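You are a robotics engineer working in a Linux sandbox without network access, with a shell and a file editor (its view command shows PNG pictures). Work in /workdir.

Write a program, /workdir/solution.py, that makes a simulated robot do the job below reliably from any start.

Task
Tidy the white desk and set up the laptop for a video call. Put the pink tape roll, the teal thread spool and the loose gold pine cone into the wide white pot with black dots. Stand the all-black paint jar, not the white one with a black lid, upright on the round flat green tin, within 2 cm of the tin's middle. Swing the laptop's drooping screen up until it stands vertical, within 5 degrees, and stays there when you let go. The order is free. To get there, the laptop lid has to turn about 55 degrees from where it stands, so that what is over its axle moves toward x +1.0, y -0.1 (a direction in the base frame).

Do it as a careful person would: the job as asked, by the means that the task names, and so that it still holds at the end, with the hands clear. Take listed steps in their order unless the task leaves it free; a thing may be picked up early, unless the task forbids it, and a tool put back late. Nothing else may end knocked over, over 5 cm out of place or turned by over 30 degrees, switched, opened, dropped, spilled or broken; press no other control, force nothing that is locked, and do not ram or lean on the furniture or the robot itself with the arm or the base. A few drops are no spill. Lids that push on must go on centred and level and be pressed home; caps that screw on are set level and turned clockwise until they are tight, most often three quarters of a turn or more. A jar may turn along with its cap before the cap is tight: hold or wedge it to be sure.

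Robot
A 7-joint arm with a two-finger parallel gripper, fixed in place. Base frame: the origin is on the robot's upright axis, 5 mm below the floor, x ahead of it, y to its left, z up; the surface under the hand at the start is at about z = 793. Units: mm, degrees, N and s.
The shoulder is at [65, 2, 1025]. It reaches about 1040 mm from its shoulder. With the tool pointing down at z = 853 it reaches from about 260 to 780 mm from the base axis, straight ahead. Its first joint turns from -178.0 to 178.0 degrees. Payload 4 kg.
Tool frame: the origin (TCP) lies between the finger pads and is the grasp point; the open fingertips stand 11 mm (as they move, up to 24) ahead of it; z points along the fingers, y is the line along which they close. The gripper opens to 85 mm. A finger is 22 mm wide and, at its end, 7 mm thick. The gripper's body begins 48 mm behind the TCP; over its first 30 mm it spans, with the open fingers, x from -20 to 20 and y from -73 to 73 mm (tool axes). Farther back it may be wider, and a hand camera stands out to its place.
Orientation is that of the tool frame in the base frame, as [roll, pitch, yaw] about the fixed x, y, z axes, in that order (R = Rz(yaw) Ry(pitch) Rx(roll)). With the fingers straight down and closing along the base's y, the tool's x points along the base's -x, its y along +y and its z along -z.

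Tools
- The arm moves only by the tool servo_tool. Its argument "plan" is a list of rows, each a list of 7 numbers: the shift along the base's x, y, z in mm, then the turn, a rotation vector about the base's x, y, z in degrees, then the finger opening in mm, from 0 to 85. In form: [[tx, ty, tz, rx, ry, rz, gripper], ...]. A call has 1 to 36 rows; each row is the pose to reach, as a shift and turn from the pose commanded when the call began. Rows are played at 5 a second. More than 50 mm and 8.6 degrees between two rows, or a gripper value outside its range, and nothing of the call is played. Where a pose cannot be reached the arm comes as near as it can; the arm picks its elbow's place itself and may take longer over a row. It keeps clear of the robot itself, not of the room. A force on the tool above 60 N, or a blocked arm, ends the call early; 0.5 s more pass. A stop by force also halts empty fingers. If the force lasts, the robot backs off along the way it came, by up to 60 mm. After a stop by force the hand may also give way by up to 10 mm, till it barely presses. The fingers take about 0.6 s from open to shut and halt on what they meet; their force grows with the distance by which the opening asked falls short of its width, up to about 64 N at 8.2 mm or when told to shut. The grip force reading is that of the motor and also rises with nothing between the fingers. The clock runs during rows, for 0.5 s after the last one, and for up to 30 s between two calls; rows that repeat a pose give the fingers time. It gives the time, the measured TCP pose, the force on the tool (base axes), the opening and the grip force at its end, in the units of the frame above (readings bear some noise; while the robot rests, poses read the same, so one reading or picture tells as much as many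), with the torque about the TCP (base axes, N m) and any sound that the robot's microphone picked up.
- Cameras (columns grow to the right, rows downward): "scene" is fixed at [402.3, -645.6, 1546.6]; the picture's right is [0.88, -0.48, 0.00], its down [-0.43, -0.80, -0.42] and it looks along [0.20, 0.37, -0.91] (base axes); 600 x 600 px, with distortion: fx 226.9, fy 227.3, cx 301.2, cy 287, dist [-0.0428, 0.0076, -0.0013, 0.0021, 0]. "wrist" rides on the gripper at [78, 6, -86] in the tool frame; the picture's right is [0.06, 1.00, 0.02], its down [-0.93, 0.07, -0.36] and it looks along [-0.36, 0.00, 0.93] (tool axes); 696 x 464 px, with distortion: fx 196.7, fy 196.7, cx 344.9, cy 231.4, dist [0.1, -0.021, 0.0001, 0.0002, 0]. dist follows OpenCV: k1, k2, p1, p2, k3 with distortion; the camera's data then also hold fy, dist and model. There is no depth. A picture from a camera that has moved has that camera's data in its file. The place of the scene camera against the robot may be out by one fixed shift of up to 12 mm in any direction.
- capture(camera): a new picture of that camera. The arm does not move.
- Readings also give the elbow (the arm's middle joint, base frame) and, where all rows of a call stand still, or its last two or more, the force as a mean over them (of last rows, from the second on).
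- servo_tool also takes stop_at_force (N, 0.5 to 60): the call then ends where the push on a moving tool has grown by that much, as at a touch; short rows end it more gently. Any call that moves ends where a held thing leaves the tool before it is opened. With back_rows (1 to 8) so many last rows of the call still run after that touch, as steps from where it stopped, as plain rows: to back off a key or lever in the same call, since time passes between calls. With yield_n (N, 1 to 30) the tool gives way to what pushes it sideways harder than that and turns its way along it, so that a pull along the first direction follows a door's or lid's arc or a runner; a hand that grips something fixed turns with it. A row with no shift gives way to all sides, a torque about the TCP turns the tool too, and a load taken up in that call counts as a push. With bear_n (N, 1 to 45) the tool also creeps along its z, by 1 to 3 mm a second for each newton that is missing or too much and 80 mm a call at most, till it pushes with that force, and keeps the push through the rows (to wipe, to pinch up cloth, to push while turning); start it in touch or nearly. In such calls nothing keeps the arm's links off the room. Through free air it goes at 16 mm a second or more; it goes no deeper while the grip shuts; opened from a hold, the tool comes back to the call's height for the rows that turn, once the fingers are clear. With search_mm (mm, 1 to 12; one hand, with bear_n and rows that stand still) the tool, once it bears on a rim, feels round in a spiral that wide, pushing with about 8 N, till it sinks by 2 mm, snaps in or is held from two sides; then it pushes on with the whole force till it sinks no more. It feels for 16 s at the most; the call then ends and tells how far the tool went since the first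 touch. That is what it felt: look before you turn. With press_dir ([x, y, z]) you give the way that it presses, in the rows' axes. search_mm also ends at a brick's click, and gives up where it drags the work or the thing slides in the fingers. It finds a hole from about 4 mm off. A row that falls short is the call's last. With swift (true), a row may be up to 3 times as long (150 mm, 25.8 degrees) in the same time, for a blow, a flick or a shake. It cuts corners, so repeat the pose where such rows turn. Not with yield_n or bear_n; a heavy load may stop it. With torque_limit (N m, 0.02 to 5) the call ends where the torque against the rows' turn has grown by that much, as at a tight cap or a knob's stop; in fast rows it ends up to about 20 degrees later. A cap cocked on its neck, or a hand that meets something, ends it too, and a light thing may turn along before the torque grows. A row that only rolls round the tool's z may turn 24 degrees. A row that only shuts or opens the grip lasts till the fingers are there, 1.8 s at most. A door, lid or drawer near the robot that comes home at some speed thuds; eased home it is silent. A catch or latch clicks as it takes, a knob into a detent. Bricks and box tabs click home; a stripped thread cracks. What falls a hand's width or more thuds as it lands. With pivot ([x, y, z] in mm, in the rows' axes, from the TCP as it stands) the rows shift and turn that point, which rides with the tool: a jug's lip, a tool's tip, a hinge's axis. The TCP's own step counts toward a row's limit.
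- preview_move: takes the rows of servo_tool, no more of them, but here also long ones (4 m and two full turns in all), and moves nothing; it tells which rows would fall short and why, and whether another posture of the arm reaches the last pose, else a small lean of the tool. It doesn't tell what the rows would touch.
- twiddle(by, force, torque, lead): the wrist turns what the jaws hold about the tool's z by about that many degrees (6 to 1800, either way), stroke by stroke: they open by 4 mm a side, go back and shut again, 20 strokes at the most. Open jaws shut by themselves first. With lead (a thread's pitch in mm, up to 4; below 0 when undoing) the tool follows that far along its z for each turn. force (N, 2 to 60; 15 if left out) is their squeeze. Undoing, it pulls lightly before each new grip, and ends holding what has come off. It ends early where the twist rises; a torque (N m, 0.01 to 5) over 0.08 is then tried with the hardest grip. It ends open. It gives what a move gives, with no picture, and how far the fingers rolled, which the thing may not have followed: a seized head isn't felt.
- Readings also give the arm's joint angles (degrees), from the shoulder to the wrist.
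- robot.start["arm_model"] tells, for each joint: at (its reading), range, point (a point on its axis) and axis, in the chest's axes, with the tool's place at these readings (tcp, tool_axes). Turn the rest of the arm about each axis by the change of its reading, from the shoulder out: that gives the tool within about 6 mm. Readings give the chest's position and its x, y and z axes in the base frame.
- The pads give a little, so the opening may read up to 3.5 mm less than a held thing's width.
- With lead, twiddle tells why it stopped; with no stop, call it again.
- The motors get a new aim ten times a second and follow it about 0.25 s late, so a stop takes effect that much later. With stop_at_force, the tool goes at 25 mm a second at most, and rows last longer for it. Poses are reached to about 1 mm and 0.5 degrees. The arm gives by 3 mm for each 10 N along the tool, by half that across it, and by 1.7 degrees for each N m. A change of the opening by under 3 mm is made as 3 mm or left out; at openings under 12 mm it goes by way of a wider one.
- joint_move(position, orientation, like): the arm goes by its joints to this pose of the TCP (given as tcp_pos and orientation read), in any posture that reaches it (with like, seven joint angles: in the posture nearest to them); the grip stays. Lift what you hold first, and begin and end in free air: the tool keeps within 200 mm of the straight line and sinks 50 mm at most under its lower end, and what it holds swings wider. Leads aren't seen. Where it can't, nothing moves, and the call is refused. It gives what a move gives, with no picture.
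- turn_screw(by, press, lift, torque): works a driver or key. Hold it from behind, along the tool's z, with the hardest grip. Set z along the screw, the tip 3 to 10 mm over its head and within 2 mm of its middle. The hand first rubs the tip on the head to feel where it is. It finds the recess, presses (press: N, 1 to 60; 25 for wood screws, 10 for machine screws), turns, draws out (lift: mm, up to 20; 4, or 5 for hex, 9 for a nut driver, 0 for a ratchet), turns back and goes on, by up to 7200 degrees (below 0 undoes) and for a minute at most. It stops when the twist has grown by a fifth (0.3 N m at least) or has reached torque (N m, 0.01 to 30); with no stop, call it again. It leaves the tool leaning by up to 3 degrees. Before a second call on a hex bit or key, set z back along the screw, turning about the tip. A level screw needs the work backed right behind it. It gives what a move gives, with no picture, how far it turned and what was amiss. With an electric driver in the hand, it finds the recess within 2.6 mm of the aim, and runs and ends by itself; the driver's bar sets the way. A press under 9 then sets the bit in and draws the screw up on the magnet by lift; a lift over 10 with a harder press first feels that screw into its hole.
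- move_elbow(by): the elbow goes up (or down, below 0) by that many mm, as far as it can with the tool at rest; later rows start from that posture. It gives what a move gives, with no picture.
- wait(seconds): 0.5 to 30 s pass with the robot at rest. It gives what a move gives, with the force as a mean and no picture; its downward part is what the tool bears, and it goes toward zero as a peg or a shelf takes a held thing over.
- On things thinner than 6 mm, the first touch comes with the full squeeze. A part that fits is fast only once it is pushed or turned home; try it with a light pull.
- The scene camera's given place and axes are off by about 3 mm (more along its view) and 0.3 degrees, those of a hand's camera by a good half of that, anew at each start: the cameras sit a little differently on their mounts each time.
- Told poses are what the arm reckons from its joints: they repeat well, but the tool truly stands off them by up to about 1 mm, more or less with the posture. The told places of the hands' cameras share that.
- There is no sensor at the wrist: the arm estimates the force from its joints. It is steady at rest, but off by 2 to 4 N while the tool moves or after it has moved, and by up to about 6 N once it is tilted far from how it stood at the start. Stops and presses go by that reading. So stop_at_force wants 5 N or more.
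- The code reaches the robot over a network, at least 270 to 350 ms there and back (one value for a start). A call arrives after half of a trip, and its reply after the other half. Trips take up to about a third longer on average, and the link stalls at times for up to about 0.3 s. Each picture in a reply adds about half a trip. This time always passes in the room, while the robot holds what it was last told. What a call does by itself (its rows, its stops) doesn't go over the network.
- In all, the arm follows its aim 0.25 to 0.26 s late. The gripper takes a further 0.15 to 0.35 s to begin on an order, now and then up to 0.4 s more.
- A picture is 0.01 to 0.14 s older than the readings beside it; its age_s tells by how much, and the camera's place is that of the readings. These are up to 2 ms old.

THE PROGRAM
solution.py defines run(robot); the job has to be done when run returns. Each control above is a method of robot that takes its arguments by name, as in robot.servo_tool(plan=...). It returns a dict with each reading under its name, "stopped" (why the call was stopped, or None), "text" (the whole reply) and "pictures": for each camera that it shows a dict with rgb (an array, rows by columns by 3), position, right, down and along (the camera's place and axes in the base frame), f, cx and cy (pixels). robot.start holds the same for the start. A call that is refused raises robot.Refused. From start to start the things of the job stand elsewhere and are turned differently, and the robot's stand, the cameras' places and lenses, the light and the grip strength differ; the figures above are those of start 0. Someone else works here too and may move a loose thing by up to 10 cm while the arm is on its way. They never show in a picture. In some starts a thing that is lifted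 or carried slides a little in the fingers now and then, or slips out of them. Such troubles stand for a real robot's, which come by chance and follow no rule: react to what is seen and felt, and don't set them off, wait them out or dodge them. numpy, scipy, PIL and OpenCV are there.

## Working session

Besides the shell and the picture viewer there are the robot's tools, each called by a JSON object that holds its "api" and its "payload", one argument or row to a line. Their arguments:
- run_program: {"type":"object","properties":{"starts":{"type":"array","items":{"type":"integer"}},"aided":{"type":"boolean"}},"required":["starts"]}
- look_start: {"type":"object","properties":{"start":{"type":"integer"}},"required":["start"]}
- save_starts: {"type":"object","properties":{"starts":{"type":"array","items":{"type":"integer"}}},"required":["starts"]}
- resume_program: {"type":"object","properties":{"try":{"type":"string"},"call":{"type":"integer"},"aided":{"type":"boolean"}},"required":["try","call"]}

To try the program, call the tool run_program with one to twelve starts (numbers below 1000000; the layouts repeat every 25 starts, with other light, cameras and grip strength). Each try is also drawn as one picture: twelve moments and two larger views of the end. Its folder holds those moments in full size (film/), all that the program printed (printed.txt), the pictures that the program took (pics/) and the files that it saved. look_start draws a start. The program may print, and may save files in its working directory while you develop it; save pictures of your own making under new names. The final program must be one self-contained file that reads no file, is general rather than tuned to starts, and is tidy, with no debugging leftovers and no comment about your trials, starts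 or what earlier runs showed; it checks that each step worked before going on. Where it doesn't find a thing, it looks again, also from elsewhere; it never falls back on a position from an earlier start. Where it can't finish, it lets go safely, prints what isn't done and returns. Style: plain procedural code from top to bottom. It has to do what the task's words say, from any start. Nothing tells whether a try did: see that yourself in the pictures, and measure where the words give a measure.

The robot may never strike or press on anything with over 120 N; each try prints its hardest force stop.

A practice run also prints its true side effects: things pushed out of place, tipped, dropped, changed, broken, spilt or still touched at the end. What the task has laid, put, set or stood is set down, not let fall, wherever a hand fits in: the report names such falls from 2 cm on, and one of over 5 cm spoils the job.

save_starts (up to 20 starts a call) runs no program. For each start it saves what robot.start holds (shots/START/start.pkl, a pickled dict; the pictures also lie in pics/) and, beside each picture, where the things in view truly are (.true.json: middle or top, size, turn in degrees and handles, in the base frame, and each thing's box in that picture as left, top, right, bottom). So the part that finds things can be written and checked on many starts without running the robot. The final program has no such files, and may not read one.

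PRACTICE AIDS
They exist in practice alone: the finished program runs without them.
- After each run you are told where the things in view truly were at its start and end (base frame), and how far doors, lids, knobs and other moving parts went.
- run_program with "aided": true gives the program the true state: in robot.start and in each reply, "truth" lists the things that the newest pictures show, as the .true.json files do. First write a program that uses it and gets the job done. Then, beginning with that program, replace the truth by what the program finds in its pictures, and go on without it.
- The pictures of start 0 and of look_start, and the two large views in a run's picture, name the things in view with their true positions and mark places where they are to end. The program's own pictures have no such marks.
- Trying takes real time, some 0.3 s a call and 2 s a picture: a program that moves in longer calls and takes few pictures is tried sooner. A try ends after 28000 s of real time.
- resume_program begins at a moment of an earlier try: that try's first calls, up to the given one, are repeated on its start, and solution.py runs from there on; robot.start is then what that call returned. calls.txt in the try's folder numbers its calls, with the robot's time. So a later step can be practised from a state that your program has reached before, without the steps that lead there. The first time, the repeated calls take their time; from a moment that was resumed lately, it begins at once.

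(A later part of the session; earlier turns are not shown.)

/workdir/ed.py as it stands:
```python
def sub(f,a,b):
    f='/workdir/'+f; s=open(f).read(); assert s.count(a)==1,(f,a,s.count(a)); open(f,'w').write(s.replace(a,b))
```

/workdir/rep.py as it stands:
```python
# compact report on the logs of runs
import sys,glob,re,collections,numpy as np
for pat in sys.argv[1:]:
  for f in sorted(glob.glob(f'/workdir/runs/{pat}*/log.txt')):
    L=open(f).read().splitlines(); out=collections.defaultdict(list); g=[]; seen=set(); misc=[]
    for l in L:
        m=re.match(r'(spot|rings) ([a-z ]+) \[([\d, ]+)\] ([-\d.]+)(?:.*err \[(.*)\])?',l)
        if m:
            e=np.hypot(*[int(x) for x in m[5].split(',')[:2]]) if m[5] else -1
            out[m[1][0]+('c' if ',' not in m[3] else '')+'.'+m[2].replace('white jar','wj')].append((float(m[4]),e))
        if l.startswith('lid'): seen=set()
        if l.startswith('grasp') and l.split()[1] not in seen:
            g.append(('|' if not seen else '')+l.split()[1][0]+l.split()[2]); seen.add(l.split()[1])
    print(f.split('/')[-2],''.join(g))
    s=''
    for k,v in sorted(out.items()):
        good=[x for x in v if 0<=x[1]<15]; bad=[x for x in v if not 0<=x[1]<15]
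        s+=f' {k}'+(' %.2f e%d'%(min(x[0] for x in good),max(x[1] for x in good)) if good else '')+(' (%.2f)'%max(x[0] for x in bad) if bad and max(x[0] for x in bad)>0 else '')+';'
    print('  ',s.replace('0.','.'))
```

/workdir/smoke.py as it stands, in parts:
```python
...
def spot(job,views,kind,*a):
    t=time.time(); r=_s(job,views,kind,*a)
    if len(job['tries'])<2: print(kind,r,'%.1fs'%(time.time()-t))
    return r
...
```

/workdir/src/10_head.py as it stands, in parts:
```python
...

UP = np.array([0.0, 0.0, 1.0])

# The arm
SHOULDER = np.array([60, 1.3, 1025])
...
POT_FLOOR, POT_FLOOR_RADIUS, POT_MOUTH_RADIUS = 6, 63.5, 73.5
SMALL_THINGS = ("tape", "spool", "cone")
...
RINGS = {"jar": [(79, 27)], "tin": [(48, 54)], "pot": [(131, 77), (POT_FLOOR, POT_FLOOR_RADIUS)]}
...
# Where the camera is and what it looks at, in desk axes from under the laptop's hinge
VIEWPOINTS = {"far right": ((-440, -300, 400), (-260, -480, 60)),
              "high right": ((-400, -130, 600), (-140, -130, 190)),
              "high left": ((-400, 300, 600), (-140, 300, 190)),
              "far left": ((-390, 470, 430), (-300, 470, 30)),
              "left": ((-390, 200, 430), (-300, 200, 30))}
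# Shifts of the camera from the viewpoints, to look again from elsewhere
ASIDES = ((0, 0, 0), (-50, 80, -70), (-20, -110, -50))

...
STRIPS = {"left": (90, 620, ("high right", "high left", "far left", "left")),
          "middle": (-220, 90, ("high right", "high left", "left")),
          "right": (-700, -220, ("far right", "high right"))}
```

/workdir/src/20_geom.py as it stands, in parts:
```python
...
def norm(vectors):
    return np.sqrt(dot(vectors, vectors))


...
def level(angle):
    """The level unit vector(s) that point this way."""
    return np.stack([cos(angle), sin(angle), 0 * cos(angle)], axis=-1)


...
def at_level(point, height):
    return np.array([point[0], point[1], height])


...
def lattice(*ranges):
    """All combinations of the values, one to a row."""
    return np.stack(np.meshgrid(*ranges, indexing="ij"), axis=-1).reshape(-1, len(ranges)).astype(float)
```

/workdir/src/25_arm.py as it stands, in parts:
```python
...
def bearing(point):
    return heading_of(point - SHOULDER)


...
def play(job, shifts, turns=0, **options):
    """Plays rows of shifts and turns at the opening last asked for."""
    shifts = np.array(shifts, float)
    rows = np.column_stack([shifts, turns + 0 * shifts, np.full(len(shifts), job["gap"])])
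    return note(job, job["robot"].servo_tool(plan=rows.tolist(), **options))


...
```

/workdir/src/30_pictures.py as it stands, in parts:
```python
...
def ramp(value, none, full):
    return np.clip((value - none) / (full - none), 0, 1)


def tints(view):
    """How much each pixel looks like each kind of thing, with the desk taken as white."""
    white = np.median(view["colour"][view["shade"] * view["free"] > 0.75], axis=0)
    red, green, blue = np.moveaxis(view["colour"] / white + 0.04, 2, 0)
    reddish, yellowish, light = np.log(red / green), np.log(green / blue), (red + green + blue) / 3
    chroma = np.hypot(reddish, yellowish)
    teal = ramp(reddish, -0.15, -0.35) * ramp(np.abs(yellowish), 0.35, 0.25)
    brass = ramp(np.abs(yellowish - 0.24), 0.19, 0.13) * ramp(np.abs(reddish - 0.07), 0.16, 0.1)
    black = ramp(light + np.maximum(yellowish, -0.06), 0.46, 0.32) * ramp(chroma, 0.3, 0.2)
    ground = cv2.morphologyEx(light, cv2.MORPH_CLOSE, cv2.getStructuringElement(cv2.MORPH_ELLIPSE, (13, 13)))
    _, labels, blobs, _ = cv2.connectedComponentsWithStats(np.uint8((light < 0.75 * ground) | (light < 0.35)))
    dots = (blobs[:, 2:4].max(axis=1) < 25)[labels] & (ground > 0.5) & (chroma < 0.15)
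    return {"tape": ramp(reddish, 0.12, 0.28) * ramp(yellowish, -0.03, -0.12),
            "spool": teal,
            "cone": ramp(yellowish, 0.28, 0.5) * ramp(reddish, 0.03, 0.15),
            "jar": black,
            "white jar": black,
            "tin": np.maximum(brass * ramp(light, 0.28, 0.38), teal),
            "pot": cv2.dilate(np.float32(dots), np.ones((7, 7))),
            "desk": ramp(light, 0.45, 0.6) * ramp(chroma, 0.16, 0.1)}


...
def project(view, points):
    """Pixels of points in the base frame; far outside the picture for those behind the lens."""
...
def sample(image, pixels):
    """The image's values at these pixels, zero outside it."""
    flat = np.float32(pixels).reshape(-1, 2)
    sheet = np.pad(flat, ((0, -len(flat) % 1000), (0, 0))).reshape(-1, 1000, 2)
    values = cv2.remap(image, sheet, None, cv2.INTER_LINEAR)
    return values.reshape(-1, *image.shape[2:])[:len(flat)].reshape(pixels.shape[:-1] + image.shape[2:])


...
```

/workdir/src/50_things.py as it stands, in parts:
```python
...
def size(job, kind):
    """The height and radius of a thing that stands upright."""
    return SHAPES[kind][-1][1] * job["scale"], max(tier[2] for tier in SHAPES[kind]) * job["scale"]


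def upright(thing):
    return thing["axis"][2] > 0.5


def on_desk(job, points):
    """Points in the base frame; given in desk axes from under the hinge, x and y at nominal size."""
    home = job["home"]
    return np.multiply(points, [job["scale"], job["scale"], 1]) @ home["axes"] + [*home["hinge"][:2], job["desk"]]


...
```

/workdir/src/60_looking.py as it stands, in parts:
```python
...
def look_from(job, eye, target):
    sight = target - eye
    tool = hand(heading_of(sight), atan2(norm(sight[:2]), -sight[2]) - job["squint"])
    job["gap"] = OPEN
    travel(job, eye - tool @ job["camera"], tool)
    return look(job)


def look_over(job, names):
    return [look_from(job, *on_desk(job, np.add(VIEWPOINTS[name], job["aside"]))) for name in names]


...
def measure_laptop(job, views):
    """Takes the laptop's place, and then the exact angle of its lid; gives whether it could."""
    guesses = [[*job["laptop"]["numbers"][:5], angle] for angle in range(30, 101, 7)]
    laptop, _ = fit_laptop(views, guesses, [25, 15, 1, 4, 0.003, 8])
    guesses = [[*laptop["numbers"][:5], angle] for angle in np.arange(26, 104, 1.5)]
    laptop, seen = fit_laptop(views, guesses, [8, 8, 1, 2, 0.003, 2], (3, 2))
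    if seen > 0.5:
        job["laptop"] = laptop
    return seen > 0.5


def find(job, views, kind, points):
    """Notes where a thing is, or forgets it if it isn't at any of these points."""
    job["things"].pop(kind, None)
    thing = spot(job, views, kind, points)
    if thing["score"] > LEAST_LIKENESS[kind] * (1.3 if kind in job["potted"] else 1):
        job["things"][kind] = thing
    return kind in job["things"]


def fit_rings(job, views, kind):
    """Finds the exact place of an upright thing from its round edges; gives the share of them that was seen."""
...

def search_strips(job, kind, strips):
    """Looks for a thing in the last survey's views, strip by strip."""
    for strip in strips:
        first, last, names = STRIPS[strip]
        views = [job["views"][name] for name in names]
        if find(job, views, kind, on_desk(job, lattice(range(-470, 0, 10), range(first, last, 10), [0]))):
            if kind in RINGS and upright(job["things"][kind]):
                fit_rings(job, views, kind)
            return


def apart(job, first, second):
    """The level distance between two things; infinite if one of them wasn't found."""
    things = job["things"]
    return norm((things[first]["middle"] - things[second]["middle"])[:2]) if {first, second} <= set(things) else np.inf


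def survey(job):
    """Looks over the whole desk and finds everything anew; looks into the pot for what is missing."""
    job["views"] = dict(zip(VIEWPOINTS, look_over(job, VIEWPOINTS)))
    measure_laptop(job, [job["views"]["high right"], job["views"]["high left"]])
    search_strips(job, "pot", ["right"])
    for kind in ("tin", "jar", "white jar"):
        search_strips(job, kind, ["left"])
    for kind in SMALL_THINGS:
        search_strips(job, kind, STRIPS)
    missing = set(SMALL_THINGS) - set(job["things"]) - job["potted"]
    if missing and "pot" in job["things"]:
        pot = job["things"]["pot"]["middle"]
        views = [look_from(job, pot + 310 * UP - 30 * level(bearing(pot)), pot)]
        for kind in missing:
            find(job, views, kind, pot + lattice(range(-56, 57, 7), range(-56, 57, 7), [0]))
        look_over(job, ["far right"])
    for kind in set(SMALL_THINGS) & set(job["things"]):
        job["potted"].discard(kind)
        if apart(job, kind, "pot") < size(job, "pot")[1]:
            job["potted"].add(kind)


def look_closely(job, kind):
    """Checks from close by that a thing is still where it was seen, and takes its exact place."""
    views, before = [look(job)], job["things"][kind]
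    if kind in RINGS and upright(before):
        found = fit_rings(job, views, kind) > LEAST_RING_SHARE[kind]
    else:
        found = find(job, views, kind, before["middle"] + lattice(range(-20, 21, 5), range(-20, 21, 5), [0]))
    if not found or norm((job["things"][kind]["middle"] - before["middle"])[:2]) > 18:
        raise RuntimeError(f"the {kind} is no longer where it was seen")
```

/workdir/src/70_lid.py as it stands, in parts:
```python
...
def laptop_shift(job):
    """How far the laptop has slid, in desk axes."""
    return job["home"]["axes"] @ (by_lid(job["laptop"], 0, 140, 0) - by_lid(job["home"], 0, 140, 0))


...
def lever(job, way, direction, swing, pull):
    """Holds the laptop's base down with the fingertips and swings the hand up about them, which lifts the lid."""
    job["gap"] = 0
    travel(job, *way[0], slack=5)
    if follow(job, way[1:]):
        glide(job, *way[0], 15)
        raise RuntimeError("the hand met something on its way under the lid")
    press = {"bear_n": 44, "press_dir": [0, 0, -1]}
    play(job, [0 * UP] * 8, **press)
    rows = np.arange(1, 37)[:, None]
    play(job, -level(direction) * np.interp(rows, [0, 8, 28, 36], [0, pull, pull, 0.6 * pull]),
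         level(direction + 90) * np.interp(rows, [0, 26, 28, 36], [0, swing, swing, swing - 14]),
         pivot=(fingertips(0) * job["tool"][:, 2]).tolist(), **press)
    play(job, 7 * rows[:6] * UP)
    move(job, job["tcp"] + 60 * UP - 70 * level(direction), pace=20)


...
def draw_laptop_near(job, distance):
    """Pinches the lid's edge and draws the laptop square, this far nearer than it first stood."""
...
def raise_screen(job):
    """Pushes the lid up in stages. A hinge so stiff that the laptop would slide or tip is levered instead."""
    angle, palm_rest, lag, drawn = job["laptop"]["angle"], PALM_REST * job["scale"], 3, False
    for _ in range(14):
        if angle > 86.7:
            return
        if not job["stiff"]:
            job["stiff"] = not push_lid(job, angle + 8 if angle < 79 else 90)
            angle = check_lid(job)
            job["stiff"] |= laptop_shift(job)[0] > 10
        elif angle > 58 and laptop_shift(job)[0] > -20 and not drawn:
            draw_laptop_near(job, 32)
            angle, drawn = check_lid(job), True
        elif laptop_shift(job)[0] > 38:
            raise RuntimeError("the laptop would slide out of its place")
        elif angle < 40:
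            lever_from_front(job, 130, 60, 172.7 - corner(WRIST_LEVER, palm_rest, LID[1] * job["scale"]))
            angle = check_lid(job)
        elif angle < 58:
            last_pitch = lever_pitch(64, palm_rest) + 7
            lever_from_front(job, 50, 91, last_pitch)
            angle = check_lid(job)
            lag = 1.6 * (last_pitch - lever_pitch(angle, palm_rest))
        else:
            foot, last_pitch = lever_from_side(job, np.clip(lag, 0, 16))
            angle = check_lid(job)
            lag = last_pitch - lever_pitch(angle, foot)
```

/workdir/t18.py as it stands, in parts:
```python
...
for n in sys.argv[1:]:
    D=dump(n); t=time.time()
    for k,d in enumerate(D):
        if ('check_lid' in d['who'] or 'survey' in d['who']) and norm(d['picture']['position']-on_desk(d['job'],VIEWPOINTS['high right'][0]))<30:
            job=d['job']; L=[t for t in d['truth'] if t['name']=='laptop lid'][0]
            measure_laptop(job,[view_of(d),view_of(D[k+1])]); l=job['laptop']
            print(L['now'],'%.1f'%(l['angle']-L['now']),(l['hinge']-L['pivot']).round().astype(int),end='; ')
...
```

```bash
cd /workdir && python - <<'E'
from ed import sub
sub('src/10_head.py','((-440, -300, 400), (-260, -480, 60))','((-400, -185, 345), (-290, -450, 30))')
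sub('src/10_head.py','(-50, 80, -70), (-20, -110, -50))','(-20, 70, -20), (-10, -100, -30))')
sub('src/30_pictures.py','ramp(np.abs(yellowish), 0.35, 0.25)','ramp(np.abs(yellowish), 0.23, 0.15)')
sub('src/60_looking.py','''    guesses = [[*job["laptop"]["numbers"][:5], angle] for angle in range(30, 101, 7)]
''','''    last = job["laptop"]
    guesses = [[*(last["hinge"] + slide * last["axes"][0]), last["yaw"], last["scale"], angle]
               for slide, angle in lattice(range(-32, 33, 16), np.arange(last["angle"] - 7, 101, 7))]
''')
sub('src/60_looking.py','''def find(job, views, kind, points):
    """Notes where a thing is, or forgets it if it isn't at any of these points."""
    job["things"].pop(kind, None)
    thing = spot(job, views, kind, points)
''','''def find(job, kind, *searches):
    """Notes where a thing is, or forgets it if none of the searches (views and points) shows it."""
    job["things"].pop(kind, None)
    thing = max((spot(job, views, kind, points) for views, points in searches), key=lambda match: match["score"])
''')
s=open('src/60_looking.py').read()
a=s.index('def search_strips'); b=s.index('def apart')
s=s[:a]+'''def search_strips(job, kind, strips):
    """Looks for a thing on these strips of the desk, in the views of the last survey."""
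    searches = [([job["views"][name] for name in names],
                 on_desk(job, lattice(range(-470, 0, 10), range(first, last, 10), [0])))
                for first, last, names in map(STRIPS.get, strips)]
    if find(job, kind, *searches) and kind in RINGS and upright(job["things"][kind]):
        fit_rings(job, searches[0][0], kind)


def mask_pot(job):
    """Masks the pot out of the views, so that what lies in it isn't taken for a thing on the desk."""
    height, radius = size(job, "pot")
    angle, end = lattice(range(0, 360, 15), [-1, 1]).T
    points = job["things"]["pot"]["middle"] + level(angle) * (radius - 5) + end[:, None] * (UP * height / 2 + 5 * level(angle))
    for view in job["views"].values():
        pixels = project(view, points)
        if np.sum(pixels[:, 0] > -999) > 2:
            cv2.fillConvexPoly(view["free"], cv2.convexHull(np.int32(pixels[pixels[:, 0] > -999])), 0)


'''+s[b:]
a=s.index('def survey'); b=s.index('def look_closely')
s=s[:a]+'''def look_into_pot(job, kinds):
    """Notes which of these things are seen to lie in the pot."""
    pot = job["things"]["pot"]["middle"]
    look_over(job, ["far right"])
    view = look_from(job, pot + 300 * UP - 30 * level(bearing(pot)), pot)
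    spots = lattice(range(-70, 71, 2), range(-70, 71, 2), [0])
    pixels = project(view, pot + job["scale"] * spots[norm(spots) < POT_FLOOR_RADIUS])
    job["potted"] |= {kind for kind in kinds if sample(view["tints"][kind], pixels).mean() > 0.012}
    look_over(job, ["far right"])


def survey(job):
    """Looks over the whole desk and finds everything anew; looks into the pot for what is missing."""
    job["views"] = dict(zip(VIEWPOINTS, look_over(job, VIEWPOINTS)))
    measure_laptop(job, [job["views"]["high right"], job["views"]["high left"]])
    search_strips(job, "pot", ["right"])
    if "pot" in job["things"]:
        mask_pot(job)
    for kind in ("tin", "jar", "white jar") + SMALL_THINGS:
        search_strips(job, kind, STRIPS if kind in SMALL_THINGS else ["left"])
    job["potted"] -= set(job["things"])
    missing = set(SMALL_THINGS) - set(job["things"]) - job["potted"]
    if missing and "pot" in job["things"]:
        look_into_pot(job, missing)


'''+s[b:]
open('src/60_looking.py','w').write(s)
sub('src/60_looking.py','''    height, radius = size(job, "pot")
    angle, end = lattice(range(0, 360, 15), [-1, 1]).T
    points = job["things"]["pot"]["middle"] + level(angle) * (radius - 5) + end[:, None] * (UP * height / 2 + 5 * level(angle))
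    for view in job["views"].values():
        pixels = project(view, points)
        if np.sum(pixels[:, 0] > -999) > 2:
            cv2.fillConvexPoly(view["free"], cv2.convexHull(np.int32(pixels[pixels[:, 0] > -999])), 0)
''','''    rings = np.vstack([radius * level(np.arange(0, 360, 15)) + height * UP for height, radius in RINGS["pot"]])
    for view in job["views"].values():
        pixels = project(view, at_level(job["things"]["pot"]["middle"], job["desk"]) + rings * job["scale"])
        pixels = np.int32(pixels[pixels[:, 0] > UNSEEN])
        if len(pixels):
            cv2.fillConvexPoly(view["free"], cv2.convexHull(pixels), 0)
''')
sub('src/30_pictures.py','-999.0)','UNSEEN)')
sub('src/10_head.py','''UP = np.array([0.0, 0.0, 1.0])
''','''UP = np.array([0.0, 0.0, 1.0])
UNSEEN = -999.0
''')
sub('src/60_looking.py','find(job, views, kind, before["middle"] + lattice(range(-20, 21, 5), range(-20, 21, 5), [0]))','find(job, kind, (views, before["middle"] + lattice(range(-20, 21, 5), range(-20, 21, 5), [0])))')
sub('src/70_lid.py','''    press = {"bear_n": 44, "press_dir": [0, 0, -1]}
    play(job, [0 * UP] * 8, **press)
''','''    press = {"bear_n": 44, "press_dir": [0, 0, -1]}
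    play(job, [0 * UP] * 6, **dict(press, bear_n=15))
    play(job, [0 * UP] * 6, **press)
    pull *= ramp(laptop_shift(job)[0], -40, -30)
''')
sub('src/70_lid.py','''which lifts the lid."""
''','''which lifts the lid.

    The fingertips pull a little against the lid's push, unless the laptop already stands far forward."""
''')
sub('src/70_lid.py','draw_laptop_near(job, 32)','draw_laptop_near(job, 31)')
E
sed -i "s/measure_laptop(job,\[view_of(d),view_of(D\[k+1\])\]); l=job\['laptop'\]/measure_laptop(job,[view_of(d),view_of(D[k+1])]); l=job['laptop']; c+=1/; s/D=dump(n); t=time.time()/D=dump(n); t=time.time(); c=0/; s/        if ('check_lid'/        if c<9 and ('check_lid'/" t18.py; python t18.py start260 start270 start255;  python smoke.py start228 2>&1 | tail -3 | cut -c1-200; awk 'length>120{print FILENAME": "FNR}' src/*.py; ./build.sh dbg.py
```

```text
35.7 0.3 [-1  2 -1]; 53.6 0.2 [-1  3 -1]; 64.1 -0.5 [-1  4 -1]; 63.7 0.5 [-2  2 -1]; 74.4 0.4 [-3  3  0]; 81.8 0.3 [-2  2  0]; 87.7 0.3 [-3  1  0]; 87.7 0.2 [-2  1  0]; 87.7 0.2 [-2  1  0]; 19s
35.0 0.3 [-2 -1  0]; 54.0 0.1 [-2  0 -1]; 64.4 0.5 [-3  0 -1]; 64.0 0.3 [-1 -1 -1]; 88.9 0.3 [-1  0 -1]; 88.9 0.3 [-1  0 -1]; 88.9 0.3 [-1  0 -2]; 16s
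35.6 0.1 [-1 -1  0]; 44.4 0.0 [-2 -1  0]; 66.8 0.4 [-3  0  0]; 65.3 0.3 [-3  0  0]; 83.8 0.3 [-3  0  0]; 88.6 0.3 [-3  0  0]; 88.6 0.3 [-3  0  0]; 88.6 0.2 [-3  0 -1]; 88.6 0.3 [-3  0 -1]; 19s
cone {'middle': array([ 882.5, -132.3,  813.4]), 'axis': array([1., 0., 0.]), 'score': np.float64(0.37128232092156643)} 0.4s
Not done: tape, spool, cone, jar
32.18795561790466
1188 lines
```

{"api": "run_program", "payload": {
  "starts": [254,258,259,274,271,251,253,252],
  "aided": true
}}

```text
start 254: the program ran to its end; ended at 883 s after 329 calls; force stops 3, the hardest at 79 N; side effects: laptop was pushed out of place; picture: runs/030_start254/film.png
truly, at the start (base frame, mm): paper tape roll middle [435.0, 172.0, 810.0], turned 179.0 degrees; polka dot pot middle [535.0, -656.0, 869.0], turned -95.0 degrees; thread spool middle [509.0, 210.0, 832.0], turned -107.0 degrees; pine cone middle [508.0, 125.0, 836.0], turned -110.0 degrees; chalk paint pot middle [443.0, 311.0, 842.0], turned 139.0 degrees; wax tin middle [616.0, 279.0, 827.0], turned -83.0 degrees; laptop lid middle [705.0, -185.0, 982.0], turned to 35.0 degrees (shut 0.0, open 125.0); note slip middle [469.0, -42.0, 803.0], its own corners [[428.0, 25.0, 803.0], [425.0, -107.0, 803.0], [510.0, -108.0, 803.0], [512.0, 24.0, 803.0]], 100% lying open; note slip middle [467.0, -190.0, 803.0], its own corners [[421.0, -126.0, 803.0], [428.0, -258.0, 803.0], [513.0, -254.0, 803.0], [505.0, -122.0, 803.0]], 100% lying open; laptop middle [679.0, -183.0, 886.0], turned -95.0 degrees; chalk paint pot middle [725.0, 188.0, 842.0], turned -91.0 degrees
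truly, at the end (base frame, mm): paper tape roll middle [550.0, -682.0, 817.0], turned 93.0 degrees; polka dot pot middle [535.0, -656.0, 869.0], turned -95.0 degrees; thread spool middle [535.0, -640.0, 824.0], turned -87.0 degrees; pine cone middle [522.0, -679.0, 843.0], turned 86.0 degrees; chalk paint pot middle [614.0, 280.0, 891.0], turned -81.0 degrees; wax tin middle [617.0, 279.0, 827.0], turned -83.0 degrees; laptop lid middle [839.0, -207.0, 1041.0], turned to 79.1 degrees (shut 0.0, open 125.0); note slip middle [469.0, -42.0, 803.0], its own corners [[428.0, 25.0, 803.0], [425.0, -107.0, 803.0], [510.0, -108.0, 803.0], [512.0, 24.0, 803.0]], 100% lying open; note slip middle [467.0, -190.0, 803.0], its own corners [[421.0, -126.0, 803.0], [428.0, -258.0, 803.0], [513.0, -254.0, 803.0], [505.0, -122.0, 803.0]], 100% lying open; laptop power key middle [560.0, -297.0, 897.0], slid to -0.0 (shut 0.0, open 3.0); laptop riser middle [677.0, -172.0, 839.0], turned -100.0 degrees; note slip middle [464.0, -338.0, 803.0], its own corners [[414.0, -278.0, 803.0], [430.0, -409.0, 803.0], [515.0, -399.0, 803.0], [498.0, -267.0, 803.0]], 100% lying open; laptop middle [730.0, -164.0, 886.0], turned -111.0 degrees
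truly, parts that move: laptop lid turns from 0 (shut) to 125 (open) degrees: 35 at the start, 34.9 to 79.1 on the way, 79.1 at the end; laptop power key slides from 0 (shut) to 3 (open) mm: -0 at the start, -0 to -0 on the way, -0 at the end; arm lamp switch turns from -9 (shut) to 9 (open) degrees: -9 at the start, -9 to -9 on the way, -9 at the end
STOP 32 lever<lever_from_front stopped in row 30: the force on the tool passed its limit at 67 N (the
STOP 46 lever<lever_from_front stopped in row 36: the arm was blocked (hand on something outside); th
STOP 72 lever<lever_from_side stopped in row 35: the force on the tool passed its limit at 79 N (the
STOP 86 lever<lever_from_side stopped in row 25: the force on the tool passed its limit at 60 N (the
STOP 99 lever<lever_from_side stopped in row 6: the arm was blocked (hand on something outside); the
STOP 100 lever<lever_from_side stopped in row 15: the arm was blocked (hand on something outside); th
Trouble with the screen: the laptop would slide out of its place
Trouble with the screen: a move ended early (out of reach)
Trouble with the screen: a move ended early (out of reach)
Trouble with the cone: it isn't in the fingers
Not done: screen
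p 35.4 [3,0];F 42.1 [21,2];F 63.3 [24,2];D 62.1 [-30,2];S 79.3 [-14,9];S 79.3 [37,18];S 79.4 [51,22] ['screen', 'screen', 'screen', 'tape', 'spool', 'cone', 'cone', 'jar']

start 258: the program ran to its end; ended at 705 s after 250 calls; force stops 0; side effects: none; picture: runs/030_start258/film.png
truly, at the start (base frame, mm): paper tape roll middle [497.0, 123.0, 795.0], turned 0.0 degrees; polka dot pot middle [583.0, -581.0, 854.0], turned -76.0 degrees; thread spool middle [431.0, 213.0, 817.0], turned 113.0 degrees; pine cone middle [570.0, 208.0, 821.0], turned 75.0 degrees; chalk paint pot middle [440.0, 368.0, 827.0], turned -116.0 degrees; wax tin middle [593.0, 353.0, 812.0], turned -85.0 degrees; laptop lid middle [717.0, -111.0, 968.0], turned to 35.0 degrees (shut 0.0, open 125.0); note slip middle [470.0, 14.0, 788.0], its own corners [[424.0, 77.0, 788.0], [432.0, -55.0, 788.0], [516.0, -50.0, 788.0], [509.0, 82.0, 788.0]], 100% lying open; note slip middle [479.0, -134.0, 788.0], its own corners [[429.0, -74.0, 788.0], [446.0, -205.0, 788.0], [529.0, -194.0, 788.0], [512.0, -63.0, 788.0]], 100% lying open; laptop power key middle [579.0, -295.0, 883.0], slid to -0.0 (shut 0.0, open 3.0)
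truly, at the end (base frame, mm): polka dot pot middle [585.0, -584.0, 854.0], turned -76.0 degrees; chalk paint pot middle [595.0, 352.0, 876.0], turned -6.0 degrees; wax tin middle [593.0, 353.0, 812.0], turned -85.0 degrees; laptop lid middle [834.0, -113.0, 1029.0], turned to 89.6 degrees (shut 0.0, open 125.0); note slip middle [471.0, 13.0, 788.0], its own corners [[425.0, 77.0, 788.0], [432.0, -55.0, 788.0], [516.0, -51.0, 788.0], [509.0, 81.0, 788.0]], 100% lying open; note slip middle [479.0, -134.0, 788.0], its own corners [[429.0, -74.0, 788.0], [446.0, -205.0, 788.0], [529.0, -194.0, 788.0], [512.0, -63.0, 788.0]], 100% lying open; laptop middle [691.0, -111.0, 872.0], turned -91.0 degrees; laptop riser middle [687.0, -111.0, 825.0], turned -91.0 degrees
truly, parts that move: laptop lid turns from 0 (shut) to 125 (open) degrees: 35 at the start, 35 to 89.6 on the way, 89.6 at the end; laptop power key slides from 0 (shut) to 3 (open) mm: -0 at the start, -0 to -0 on the way, -0 at the end; arm lamp switch turns from -9 (shut) to 9 (open) degrees: -9 at the start, -9 to -9 on the way, -9 at the end
STOP 109 move<carry_to_pot<put_in_pot stopped in row 3: the held thing left the tool; the commanded pose is 
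Trouble with the tape: a move ended early (stopped in row 3: the held thing left the tool; the commanded pose is now the measured one)
All done.
p 42.8 [0,0];p 50.3 [0,0];p 58.4 [-1,0];p 66.4 [-2,0];p 74.2 [-2,0];p 81.9 [-2,1];p 89.7 [-1,0] ['screen', 'tape', 'spool', 'tape', 'cone', 'jar']

start 259: the program ran to its end; ended at 593 s after 214 calls; force stops 0; side effects: none; picture: runs/030_start259/film.png
truly, at the start (base frame, mm): paper tape roll middle [394.0, 118.0, 811.0], turned 123.0 degrees; polka dot pot middle [537.0, -611.0, 869.0], turned 177.0 degrees; thread spool middle [419.0, 268.0, 832.0], turned 20.0 degrees; pine cone middle [518.0, 211.0, 837.0], turned -10.0 degrees; chalk paint pot middle [381.0, 349.0, 842.0], turned 55.0 degrees; wax tin middle [506.0, 350.0, 827.0], turned -82.0 degrees; laptop lid middle [699.0, -116.0, 985.0], turned to 35.0 degrees (shut 0.0, open 125.0); note slip middle [445.0, -4.0, 803.0], its own corners [[396.0, 57.0, 803.0], [411.0, -75.0, 803.0], [495.0, -65.0, 803.0], [480.0, 67.0, 803.0]], 100% lying open
truly, at the end (base frame, mm): paper tape roll middle [553.0, -639.0, 817.0], turned 56.0 degrees; polka dot pot middle [538.0, -613.0, 869.0], turned 177.0 degrees; thread spool middle [520.0, -586.0, 823.0], turned -137.0 degrees; pine cone middle [545.0, -620.0, 853.0], turned 168.0 degrees; chalk paint pot middle [508.0, 348.0, 891.0], turned 160.0 degrees; wax tin middle [506.0, 350.0, 827.0], turned -82.0 degrees; laptop lid middle [791.0, -111.0, 1046.0], turned to 89.3 degrees (shut 0.0, open 125.0); note slip middle [445.0, -4.0, 803.0], its own corners [[396.0, 57.0, 803.0], [411.0, -75.0, 803.0], [495.0, -65.0, 803.0], [480.0, 67.0, 803.0]], 100% lying open; note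 slip middle [463.0, -152.0, 803.0], its own corners [[409.0, -94.0, 803.0], [433.0, -225.0, 803.0], [516.0, -209.0, 803.0], [492.0, -79.0, 803.0]], 100% lying open; laptop middle [648.0, -117.0, 888.0], turned -88.0 degrees
truly, parts that move: laptop lid turns from 0 (shut) to 125 (open) degrees: 35 at the start, 35 to 89.3 on the way, 89.3 at the end; laptop power key slides from 0 (shut) to 3 (open) mm: -0 at the start, -0 to -0 on the way, -0 at the end; arm lamp switch turns from -9 (shut) to 9 (open) degrees: -9 at the start, -9 to -9 on the way, -9 at the end
STOP 72 lever<lever_from_side stopped in row 36: the arm was blocked (hand on something outside); th
All done.
p 35.4 [2,0];F 44.6 [4,0];F 64.8 [3,-1];D 64.9 [-27,2];S 89.5 [-27,2] ['screen', 'tape', 'spool', 'cone', 'jar']

start 274: the program ran to its end; ended at 616 s after 219 calls; force stops 0; side effects: none; picture: runs/030_start274/film.png
truly, at the start (base frame, mm): paper tape roll middle [458.0, 49.0, 735.0], turned 37.0 degrees; polka dot pot middle [505.0, -631.0, 788.0], turned 7.0 degrees; thread spool middle [477.0, 146.0, 754.0], turned -39.0 degrees; pine cone middle [560.0, 64.0, 758.0], turned 123.0 degrees; chalk paint pot middle [480.0, 244.0, 763.0], turned -100.0 degrees; wax tin middle [593.0, 164.0, 750.0], turned 18.0 degrees; laptop lid middle [702.0, -199.0, 894.0], turned to 35.0 degrees (shut 0.0, open 125.0); clear tub middle [216.0, -417.0, 800.0], turned -142.0 degrees; paper tape roll middle [312.0, -455.0, 783.0], turned -90.0 degrees; tall tub middle [35.0, -458.0, 833.0], turned -82.0 degrees
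truly, at the end (base frame, mm): polka dot pot middle [505.0, -631.0, 788.0], turned 7.0 degrees; thread spool middle [520.0, -656.0, 775.0], turned -130.0 degrees; pine cone middle [514.0, -677.0, 830.0], turned -25.0 degrees; chalk paint pot middle [594.0, 163.0, 807.0], turned 21.0 degrees; wax tin middle [593.0, 164.0, 750.0], turned 18.0 degrees; laptop lid middle [777.0, -205.0, 949.0], turned to 88.1 degrees (shut 0.0, open 125.0); note slip middle [486.0, -73.0, 728.0], its own corners [[448.0, -13.0, 728.0], [448.0, -132.0, 728.0], [524.0, -132.0, 728.0], [525.0, -13.0, 728.0]], 100% lying open; laptop middle [652.0, -196.0, 807.0], turned -94.0 degrees; note slip middle [486.0, -206.0, 728.0], its own corners [[444.0, -149.0, 728.0], [452.0, -269.0, 728.0], [528.0, -263.0, 728.0], [520.0, -144.0, 728.0]], 100% lying open; laptop riser middle [676.0, -197.0, 763.0], turned -94.0 degrees; chalk paint pot middle [714.0, 138.0, 763.0], turned -90.0 degrees
truly, parts that move: laptop lid turns from 0 (shut) to 125 (open) degrees: 35 at the start, 34.9 to 88.1 on the way, 88.1 at the end; laptop power key slides from 0 (shut) to 3 (open) mm: -0 at the start, -0 to -0 on the way, -0 at the end; left under-shelf basket slides from 0 (shut) to 153 (open) mm: 0 at the start, 0 to 0 on the way, 0 at the end; arm lamp switch turns from -9 (shut) to 9 (open) degrees: -9 at the start, -9 to -9 on the way, -9 at the end
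All done.
p 35.2 [2,1];F 52.0 [2,0];F 66.0 [1,0];D 64.9 [-28,1];S 88.1 [-27,0] ['screen', 'tape', 'spool', 'cone', 'jar']

start 271: the program ran to its end; ended at 651 s after 217 calls; force stops 0; side effects: none; picture: runs/030_start271/film.png
truly, at the start (base frame, mm): paper tape roll middle [406.0, 51.0, 778.0], turned 8.0 degrees; polka dot pot middle [559.0, -669.0, 835.0], turned -80.0 degrees; thread spool middle [392.0, 134.0, 799.0], turned -121.0 degrees; pine cone middle [471.0, 106.0, 803.0], turned -65.0 degrees; chalk paint pot middle [388.0, 221.0, 809.0], turned -112.0 degrees; wax tin middle [529.0, 263.0, 794.0], turned -34.0 degrees; laptop lid middle [670.0, -207.0, 948.0], turned to 35.0 degrees (shut 0.0, open 125.0); note slip middle [432.0, -77.0, 771.0], its own corners [[388.0, -14.0, 770.0], [393.0, -144.0, 770.0], [476.0, -141.0, 771.0], [471.0, -11.0, 770.0]], 100% lying open
truly, at the end (base frame, mm): paper tape roll middle [566.0, -680.0, 784.0], turned -126.0 degrees; polka dot pot middle [559.0, -668.0, 835.0], turned -80.0 degrees; thread spool middle [522.0, -647.0, 791.0], turned 152.0 degrees; pine cone middle [568.0, -684.0, 825.0], turned -141.0 degrees; chalk paint pot middle [531.0, 261.0, 857.0], turned 28.0 degrees; wax tin middle [529.0, 263.0, 794.0], turned -34.0 degrees; laptop lid middle [758.0, -205.0, 1008.0], turned to 92.5 degrees (shut 0.0, open 125.0); note slip middle [432.0, -77.0, 771.0], its own corners [[388.0, -14.0, 770.0], [393.0, -144.0, 770.0], [476.0, -141.0, 771.0], [471.0, -11.0, 770.0]], 100% lying open; laptop middle [611.0, -203.0, 854.0], turned -91.0 degrees; note slip middle [437.0, -223.0, 771.0], its own corners [[389.0, -163.0, 770.0], [402.0, -292.0, 770.0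], [485.0, -283.0, 771.0], [471.0, -154.0, 771.0]], 100% lying open; laptop riser middle [608.0, -203.0, 807.0], turned -91.0 degrees; chalk paint pot middle [671.0, 159.0, 809.0], turned -88.0 degrees
truly, parts that move: laptop lid turns from 0 (shut) to 125 (open) degrees: 35 at the start, 35 to 92.5 on the way, 92.5 at the end; laptop power key slides from 0 (shut) to 3 (open) mm: -0 at the start, -0 to -0 on the way, -0 at the end; arm lamp switch turns from -9 (shut) to 9 (open) degrees: -9 at the start, -9 to -9 on the way, -9 at the end
All done.
p 37.0 [2,-1];F 46.6 [0,0];F 64.5 [-2,0];D 64.1 [-31,1];S 92.8 [-35,1] ['screen', 'tape', 'spool', 'cone', 'jar']

start 251: the program ran to its end; ended at 733 s after 222 calls; force stops 1, the hardest at 75 N; side effects: none; picture: runs/030_start251/film.png
truly, at the start (base frame, mm): paper tape roll middle [437.0, 144.0, 731.0], turned 108.0 degrees; polka dot pot middle [413.0, -590.0, 783.0], turned -161.0 degrees; thread spool middle [384.0, 134.0, 750.0], turned 83.0 degrees; pine cone middle [495.0, 59.0, 754.0], turned -92.0 degrees; chalk paint pot middle [405.0, 250.0, 759.0], turned -93.0 degrees; wax tin middle [563.0, 240.0, 745.0], turned -91.0 degrees; laptop lid middle [615.0, -198.0, 887.0], turned to 35.0 degrees (shut 0.0, open 125.0)
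truly, at the end (base frame, mm): paper tape roll middle [447.0, -577.0, 736.0], turned 49.0 degrees; polka dot pot middle [414.0, -590.0, 783.0], turned -161.0 degrees; thread spool middle [435.0, -584.0, 762.0], turned 75.0 degrees; pine cone middle [388.0, -612.0, 788.0], turned 88.0 degrees; chalk paint pot middle [562.0, 242.0, 803.0], turned 27.0 degrees; wax tin middle [563.0, 239.0, 745.0], turned -91.0 degrees; laptop lid middle [693.0, -210.0, 942.0], turned to 88.0 degrees (shut 0.0, open 125.0); note slip middle [410.0, -56.0, 724.0], its own corners [[377.0, 6.0, 724.0], [368.0, -113.0, 724.0], [444.0, -118.0, 724.0], [453.0, 0.0, 724.0]], 100% lying open; laptop middle [569.0, -191.0, 800.0], turned -99.0 degrees; note slip middle [400.0, -189.0, 724.0], its own corners [[362.0, -130.0, 724.0], [362.0, -249.0, 724.0], [438.0, -249.0, 724.0], [439.0, -130.0, 724.0]], 100% lying open; laptop riser middle [589.0, -194.0, 758.0], turned -98.0 degrees; chalk paint pot middle [652.0, 136.0, 759.0], turned -94.0 degrees; laptop power key middle [446.0, -341.0, 810.0], slid to -0.0 (shut 0.0, open 3.0)
truly, parts that move: laptop lid turns from 0 (shut) to 125 (open) degrees: 35 at the start, 34.9 to 88 on the way, 88 at the end; left under-shelf basket slides from 0 (shut) to 152 (open) mm: 0 at the start, 0 to 0 on the way, 0 at the end; laptop power key slides from 0 (shut) to 3 (open) mm: -0 at the start, -0 to -0 on the way, -0 at the end; arm lamp switch turns from -9 (shut) to 9 (open) degrees: -9 at the start, -9 to -9 on the way, -9 at the end
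STOP 33 lever<lever_from_front stopped in row 30: the force on the tool passed its limit at 75 N (the
All done.
p 35.2 [1,0];F 48.3 [12,0];F 64.3 [11,1];D 64.2 [-26,1];S 88.3 [-25,1] ['screen', 'tape', 'spool', 'cone', 'jar']

start 253: the program ran to its end; ended at 629 s after 231 calls; force stops 0; side effects: none; picture: runs/030_start253/film.png
truly, at the start (base frame, mm): paper tape roll middle [242.0, 314.0, 793.0], turned -56.0 degrees; polka dot pot middle [819.0, -88.0, 850.0], turned -59.0 degrees; thread spool middle [163.0, 337.0, 814.0], turned 161.0 degrees; pine cone middle [274.0, 414.0, 818.0], turned 12.0 degrees; chalk paint pot middle [106.0, 415.0, 824.0], turned -69.0 degrees; wax tin middle [157.0, 516.0, 809.0], turned -25.0 degrees; laptop lid middle [592.0, 320.0, 963.0], turned to 35.0 degrees (shut 0.0, open 125.0); laptop middle [573.0, 302.0, 869.0], turned -47.0 degrees; note slip middle [332.0, 242.0, 786.0], its own corners [[257.0, 256.0, 785.0], [351.0, 167.0, 785.0], [408.0, 228.0, 786.0], [313.0, 316.0, 785.0]], 100% lying open; laptop riser middle [570.0, 300.0, 823.0], turned -47.0 degrees; note slip middle [438.0, 143.0, 786.0], its own corners [[362.0, 152.0, 785.0], [462.0, 70.0, 785.0], [514.0, 134.0, 786.0], [414.0, 216.0, 786.0]], 100% lying open; laptop power key middle [618.0, 96.0, 880.0], slid to -0.0 (shut 0.0, open 3.0); acrylic paint bottle middle [635.0, 533.0, 1326.0], turned -74.0 degrees; acrylic paint bottle middle [606.0, 566.0, 1326.0], turned -75.0 degrees; acrylic paint bottle middle [671.0, 505.0, 1326.0], turned -35.0 degrees; acrylic paint bottle middle [705.0, 469.0, 1326.0], turned -60.0 degrees
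truly, at the end (base frame, mm): polka dot pot middle [819.0, -88.0, 850.0], turned -59.0 degrees; chalk paint pot middle [157.0, 515.0, 872.0], turned -39.0 degrees; wax tin middle [158.0, 517.0, 809.0], turned -25.0 degrees; laptop lid middle [655.0, 380.0, 1023.0], turned to 88.8 degrees (shut 0.0, open 125.0); note slip middle [332.0, 242.0, 786.0], its own corners [[257.0, 256.0, 785.0], [351.0, 167.0, 785.0], [408.0, 228.0, 786.0], [313.0, 316.0, 785.0]], 100% lying open; note slip middle [438.0, 143.0, 786.0], its own corners [[362.0, 152.0, 785.0], [462.0, 70.0, 785.0], [514.0, 134.0, 786.0], [414.0, 216.0, 786.0]], 100% lying open; laptop middle [554.0, 286.0, 869.0], turned -47.0 degrees; laptop riser middle [571.0, 300.0, 823.0], turned -47.0 degrees; chalk paint pot middle [334.0, 577.0, 824.0], turned -43.0 degrees
truly, parts that move: laptop lid turns from 0 (shut) to 125 (open) degrees: 35 at the start, 34.9 to 88.8 on the way, 88.8 at the end; laptop power key slides from 0 (shut) to 3 (open) mm: -0 at the start, -0 to -0 on the way, -0 at the end; arm lamp switch turns from -9 (shut) to 9 (open) degrees: -9 at the start, -9 to -9 on the way, -9 at the end
All done.
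p 35.1 [2,0];F 44.9 [2,0];F 64.4 [1,0];D 63.4 [-27,2];S 88.6 [-25,1] ['screen', 'tape', 'spool', 'cone', 'jar']

start 252: the program ran to its end; ended at 621 s after 224 calls; force stops 0; side effects: none; picture: runs/030_start252/film.png
truly, at the start (base frame, mm): paper tape roll middle [450.0, 56.0, 778.0], turned -149.0 degrees; polka dot pot middle [378.0, -671.0, 835.0], turned -86.0 degrees; thread spool middle [392.0, 154.0, 799.0], turned 18.0 degrees; pine cone middle [454.0, 129.0, 803.0], turned 57.0 degrees; chalk paint pot middle [396.0, 266.0, 809.0], turned -115.0 degrees; wax tin middle [560.0, 227.0, 794.0], turned -104.0 degrees; laptop lid middle [629.0, -224.0, 948.0], turned to 35.0 degrees (shut 0.0, open 125.0)
truly, at the end (base frame, mm): polka dot pot middle [379.0, -672.0, 835.0], turned -86.0 degrees; pine cone middle [397.0, -705.0, 825.0], turned 26.0 degrees; chalk paint pot middle [562.0, 227.0, 856.0], turned 25.0 degrees; wax tin middle [560.0, 227.0, 794.0], turned -104.0 degrees; laptop lid middle [742.0, -237.0, 1007.0], turned to 89.7 degrees (shut 0.0, open 125.0); note slip middle [404.0, -80.0, 771.0], its own corners [[366.0, -14.0, 770.0], [360.0, -142.0, 770.0], [443.0, -146.0, 771.0], [448.0, -17.0, 770.0]], 100% lying open; note slip middle [398.0, -223.0, 771.0], its own corners [[355.0, -160.0, 770.0], [359.0, -289.0, 770.0], [441.0, -286.0, 771.0], [437.0, -158.0, 771.0]], 100% lying open; laptop middle [604.0, -222.0, 854.0], turned -96.0 degrees; laptop riser middle [602.0, -221.0, 808.0], turned -96.0 degrees
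truly, parts that move: laptop lid turns from 0 (shut) to 125 (open) degrees: 35 at the start, 35 to 89.7 on the way, 89.7 at the end; laptop power key slides from 0 (shut) to 3 (open) mm: -0 at the start, -0 to -0 on the way, -0 at the end; arm lamp switch turns from -9 (shut) to 9 (open) degrees: -9 at the start, -9 to -9 on the way, -9 at the end
All done.
p 42.2 [0,0];p 49.0 [1,-1];p 56.5 [0,-1];p 64.1 [0,-1];p 71.7 [-1,0];p 79.2 [0,0];p 89.9 [0,0] ['screen', 'tape', 'spool', 'cone', 'jar']
```

```bash
cd /workdir; grep -E "^lid|lever" runs/030_start254/log.txt | grep -v -E "travel|move<" | head -42 | cut -c1-135 | sed 's/lever<lever_from_//'; echo 251; grep -E "^lid|lever" runs/030_start251/log.txt | grep -v -E "travel|move<" | head -9 | cut -c1-135| sed 's/lever<lever_from_//'; python rep.py 030
```

```text
lid 35.2 [0, 0] err 0.2 [-3, -2, -1]
lid 35.5 [0, 0] err 0.5 [-3, -2, -1]
lid 35.4 [3, 0] err 0.4 [-2, -3, -3]
   29 s front t82 [642, -80, 927] [1, 2, 1] 0.0 37.8 [-8, 26, 0, 116, 2, -5, 128]  
   30 s front t84 [642, -79, 921] [-4, 2, 15] 0.0 37.7 [-8, 27, 0, 117, 2, -7, 128]  
   31 s front t86 [644, -79, 920] [-17, 4, 43] 0.0 37.5 [-8, 28, 0, 118, 2, -11, 127]  
   32 s front t93 [653, -80, 924] [0, 1, 4] 9.9 0.1 [-12, 31, -5, 93, 2, 32, 128] stopped in row 30: the force on the 
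   33 s front t95 [649, -79, 953] [-2, 4, -12] 0.0 0.1 [-12, 29, -5, 90, 2, 38, 128]  
lid 42.1 [21, 2] err 0.2 [-1, -3, -3]
   43 s front t123 [666, -77, 926] [0, 0, 0] 0.0 41.6 [-8, 28, -1, 111, 1, -1, 49]  
   44 s front t125 [666, -77, 921] [-7, 2, 16] 0.0 41.9 [-8, 29, 0, 112, 1, -4, 49]  
   45 s front t127 [669, -77, 920] [-15, 4, 43] 0.0 41.6 [-7, 30, 0, 113, 1, -8, 49]  
   46 s front t136 [686, -79, 921] [0, 0, 3] 0.0 41.6 [-8, 43, -1, 66, 1, 62, 49] stopped in row 36: the arm was block
   47 s front t138 [686, -79, 962] [0, 0, -2] 0.0 41.7 [-8, 42, -1, 62, 1, 68, 49]  
lid 63.3 [24, 2] err 0.5 [-2, -3, -4]
lid 62.1 [-30, 2] err -0.5 [-2, -3, -4]
   69 s side t193 [720, 6, 925] [1, -1, 0] 0.0 41.0 [-12, 36, -4, 96, -55, 21, 107]  
   70 s side t195 [720, 6, 922] [-4, -1, 15] 0.0 41.5 [-13, 36, -7, 97, -56, 19, 109]  
   71 s side t197 [720, 6, 922] [-15, -1, 45] 0.0 41.5 [-16, 36, -11, 98, -59, 16, 113]  
   72 s side t204 [743, 6, 922] [-2, 0, 5] 0.0 41.5 [-2, 49, 14, 58, -33, 67, 68] stopped in row 35: the force on the 
   73 s side t206 [742, 7, 961] [-2, -1, -2] 0.0 41.4 [-2, 48, 14, 53, -32, 72, 65]  
lid 79.3 [-14, 9] err 0.2 [-3, -3, -4]
   83 s side t233 [754, 5, 928] [0, 1, 0] 0.0 41.2 [-8, 46, -1, 65, -21, 53, 61]  
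   84 s side t235 [754, 5, 923] [-4, -2, 15] 0.0 41.5 [-8, 46, -1, 66, -22, 52, 62]  
   85 s side t237 [757, 5, 923] [-10, -3, 41] 0.0 41.5 [-8, 46, -2, 67, -22, 50, 63]  
   86 s side t242 [785, 2, 929] [0, 1, 2] 0.0 41.9 [-7, 68, 2, 15, -19, 93, 46] stopped in row 25: the force on the to
   87 s side t244 [779, 3, 955] [1, 0, -2] 0.0 41.3 [-7, 71, 7, 2, -24, 104, 43]  
lid 79.3 [37, 18] err 0.2 [-3, -2, -4]
   97 s side t270 [832, -6, 929] [0, 1, -1] 0.0 41.6 [-6, 56, 0, 42, -16, 61, 46]  
   98 s side t272 [832, -6, 923] [-6, 1, 14] 0.0 41.7 [-6, 56, -1, 44, -16, 59, 47]  
   99 s side t275 [834, -6, 923] [0, 0, 2] 0.0 41.6 [-7, 56, -1, 46, -16, 57, 47] stopped in row 6: the arm was blocke
   100 s side t279 [845, -8, 923] [-1, 1, 1] 0.0 41.9 [-7, 73, 0, 6, -16, 88, 39] stopped in row 15: the arm was block
   101 s side t281 [838, -7, 942] [0, 1, 0] 0.0 41.9 [-7, 73, 7, 2, -23, 92, 38]  
lid 79.4 [51, 22] err 0.3 [-3, -2, -5]
lid 79.2 [51, 22] err 0.1 [-3, -2, -5]
lid 79.4 [50, 22] err 0.3 [-3, -2, -5]
lid 79.4 [51, 22] err 0.3 [-3, -2, -5]
lid 79.2 [51, 21] err 0.1 [-3, -2, -4]
lid 79.4 [51, 21] err 0.3 [-3, -3, -5]
lid 79.3 [51, 22] err 0.2 [-3, -2, -5]
lid 79.2 [51, 21] err 0.1 [-3, -2, -5]
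lid 79.4 [51, 22] err 0.3 [-3, -2, -5]
251
lid 35.1 [0, 0] err 0.1 [3, -3, -8]
lid 35.0 [0, 0] err 0.0 [0, -1, -2]
lid 35.2 [1, 0] err 0.2 [0, 0, -1]
   30 s front t118 [562, -98, 841] [-4, 2, -2] 0.0 29.1 [-9, 35, 2, 136, 2, -37, 128]  
   31 s front t120 [562, -98, 834] [-8, 3, 15] 0.0 28.6 [-9, 37, 2, 137, 2, -40, 128]  
   32 s front t122 [562, -98, 833] [-19, 4, 44] 0.0 28.8 [-10, 38, 3, 138, 2, -44, 127]  
   33 s front t129 [568, -99, 836] [-4, 2, 5] 9.7 1.6 [-15, 34, -5, 105, 4, 27, 127] stopped in row 30: the force on t
   34 s front t131 [564, -99, 871] [-4, 1, -10] 0.0 0.0 [-16, 31, -6, 102, 4, 34, 127]  
lid 48.3 [12, 0] err 0.0 [1, 0, -1]
030_start251 |t1s0c6j5|s0c6j6|c6j7|j6
    r.jar .83 e2; r.pot .77 e4; r.tin .76 e1; rc.jar .94 e0; rc.pot .75 e1; rc.tin .96 e1; s.cone .76 e2 (.27); s.jar .68 e3; s.pot .35 e7 (.32); s.spool .49 e3 (.09); s.tape .79 e2 (.19); s.tin .65 e5; s.wj .61 e2; sc.cone .84 e1; sc.spool .53 e1; sc.tape .83 e1;
030_start252 |t2s2c2j1|s0c31j15|c2j9|j1
    r.jar .72 e4; r.pot .66 e6; r.tin .72 e3; rc.jar .90 e1; rc.pot .74 e2; rc.tin .85 e2; s.cone .77 e3 (.31); s.jar .58 e2; s.pot .42 e6 (.32); s.spool .40 e1 (.10); s.tape .75 e2; s.tin .60 e2; s.wj .75 e2; sc.cone .86 e4; sc.spool .46 e1; sc.tape .82 e1;
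030_start253 |t4s8c4j1|s8c4j1|c4j1|j1
    r.jar .78 e1; r.pot .76 e4; r.tin .77 e2; rc.jar .92 e2; rc.pot .74 e2; rc.tin .85 e1; s.cone .81 e5 (.34); s.jar .67 e3; s.pot .43 e12; s.spool .47 e2 (.11); s.tape .78 e2; s.tin .53 e7; s.wj .77 e2; sc.cone .86 e1; sc.spool .51 e0; sc.tape .84 e1;
030_start254 |t0s1c2j2|t0s1c2j2|t0s1c2j2|s1c1j2|c0j2|c10j2|j2
    r.jar .72 e2; r.pot .64 e6; r.tin .70 e2; rc.jar .85 e2; rc.pot .70 e4; rc.tin .96 e1; s.cone .76 e2 (.23); s.jar .75 e3; s.pot .29 e14; s.spool .40 e2 (.15); s.tape .73 e1; s.tin .51 e5; s.wj .51 e3; sc.cone .85 e5; sc.spool .42 e2; sc.tape .81 e1;
030_start258 |t14s0c6j0|t16s0c6j0|t16c6j0|c6j0|j0
    r.jar .78 e2; r.pot .75 e4; r.tin .74 e1; rc.jar .96 e2; rc.pot .74 e2; rc.tin .96 e1; s.cone .80 e3 (.26); s.jar .76 e2; s.pot .43 e5; s.spool .54 e2 (.12); s.tape .80 e1; s.tin .57 e4; s.wj .76 e1; sc.cone .85 e1; sc.spool .53 e1; sc.tape .80 e1;
030_start259 |t0s1c4j4|s1c4j4|c4j2|j1
    r.jar .84 e2; r.pot .76 e5; r.tin .81 e3; rc.jar .96 e2; rc.pot .73 e2; rc.tin 1.00 e1; s.cone .79 e4 (.24); s.jar .77 e5; s.pot .49 e6 (.38); s.spool .49 e2 (.13); s.tape .80 e3; s.tin .50 e5; s.wj .81 e2; sc.cone .84 e2; sc.spool .50 e1; sc.tape .83 e1;
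030_start271 |t5s2c0j5|s2c0j5|c0j0|j0
    r.jar .85 e2; r.pot .69 e3; r.tin .77 e2; rc.jar .96 e1; rc.pot .84 e1; rc.tin .96 e3; s.cone .82 e2 (.24); s.jar .57 e2; s.pot .51 e5; s.spool .50 e2 (.15); s.tape .77 e1; s.tin .55 e2; s.wj .79 e2; sc.cone .86 e2; sc.spool .49 e1; sc.tape .81 e2;
030_start274 |t0s1c5j0|s1c5j0|c5j0|j0
    r.jar .77 e2; r.pot .74 e5; r.tin .78 e2; rc.jar .98 e1; rc.pot .79 e2; rc.tin 1.00 e1; s.cone .76 e2 (.24); s.jar .63 e3; s.pot .49 e7; s.spool .43 e3; s.tape .67 e2 (.24); s.tin .43 e4; s.wj .78 e2; sc.cone .84 e2; sc.spool .47 e1; sc.tape .80 e0;
```

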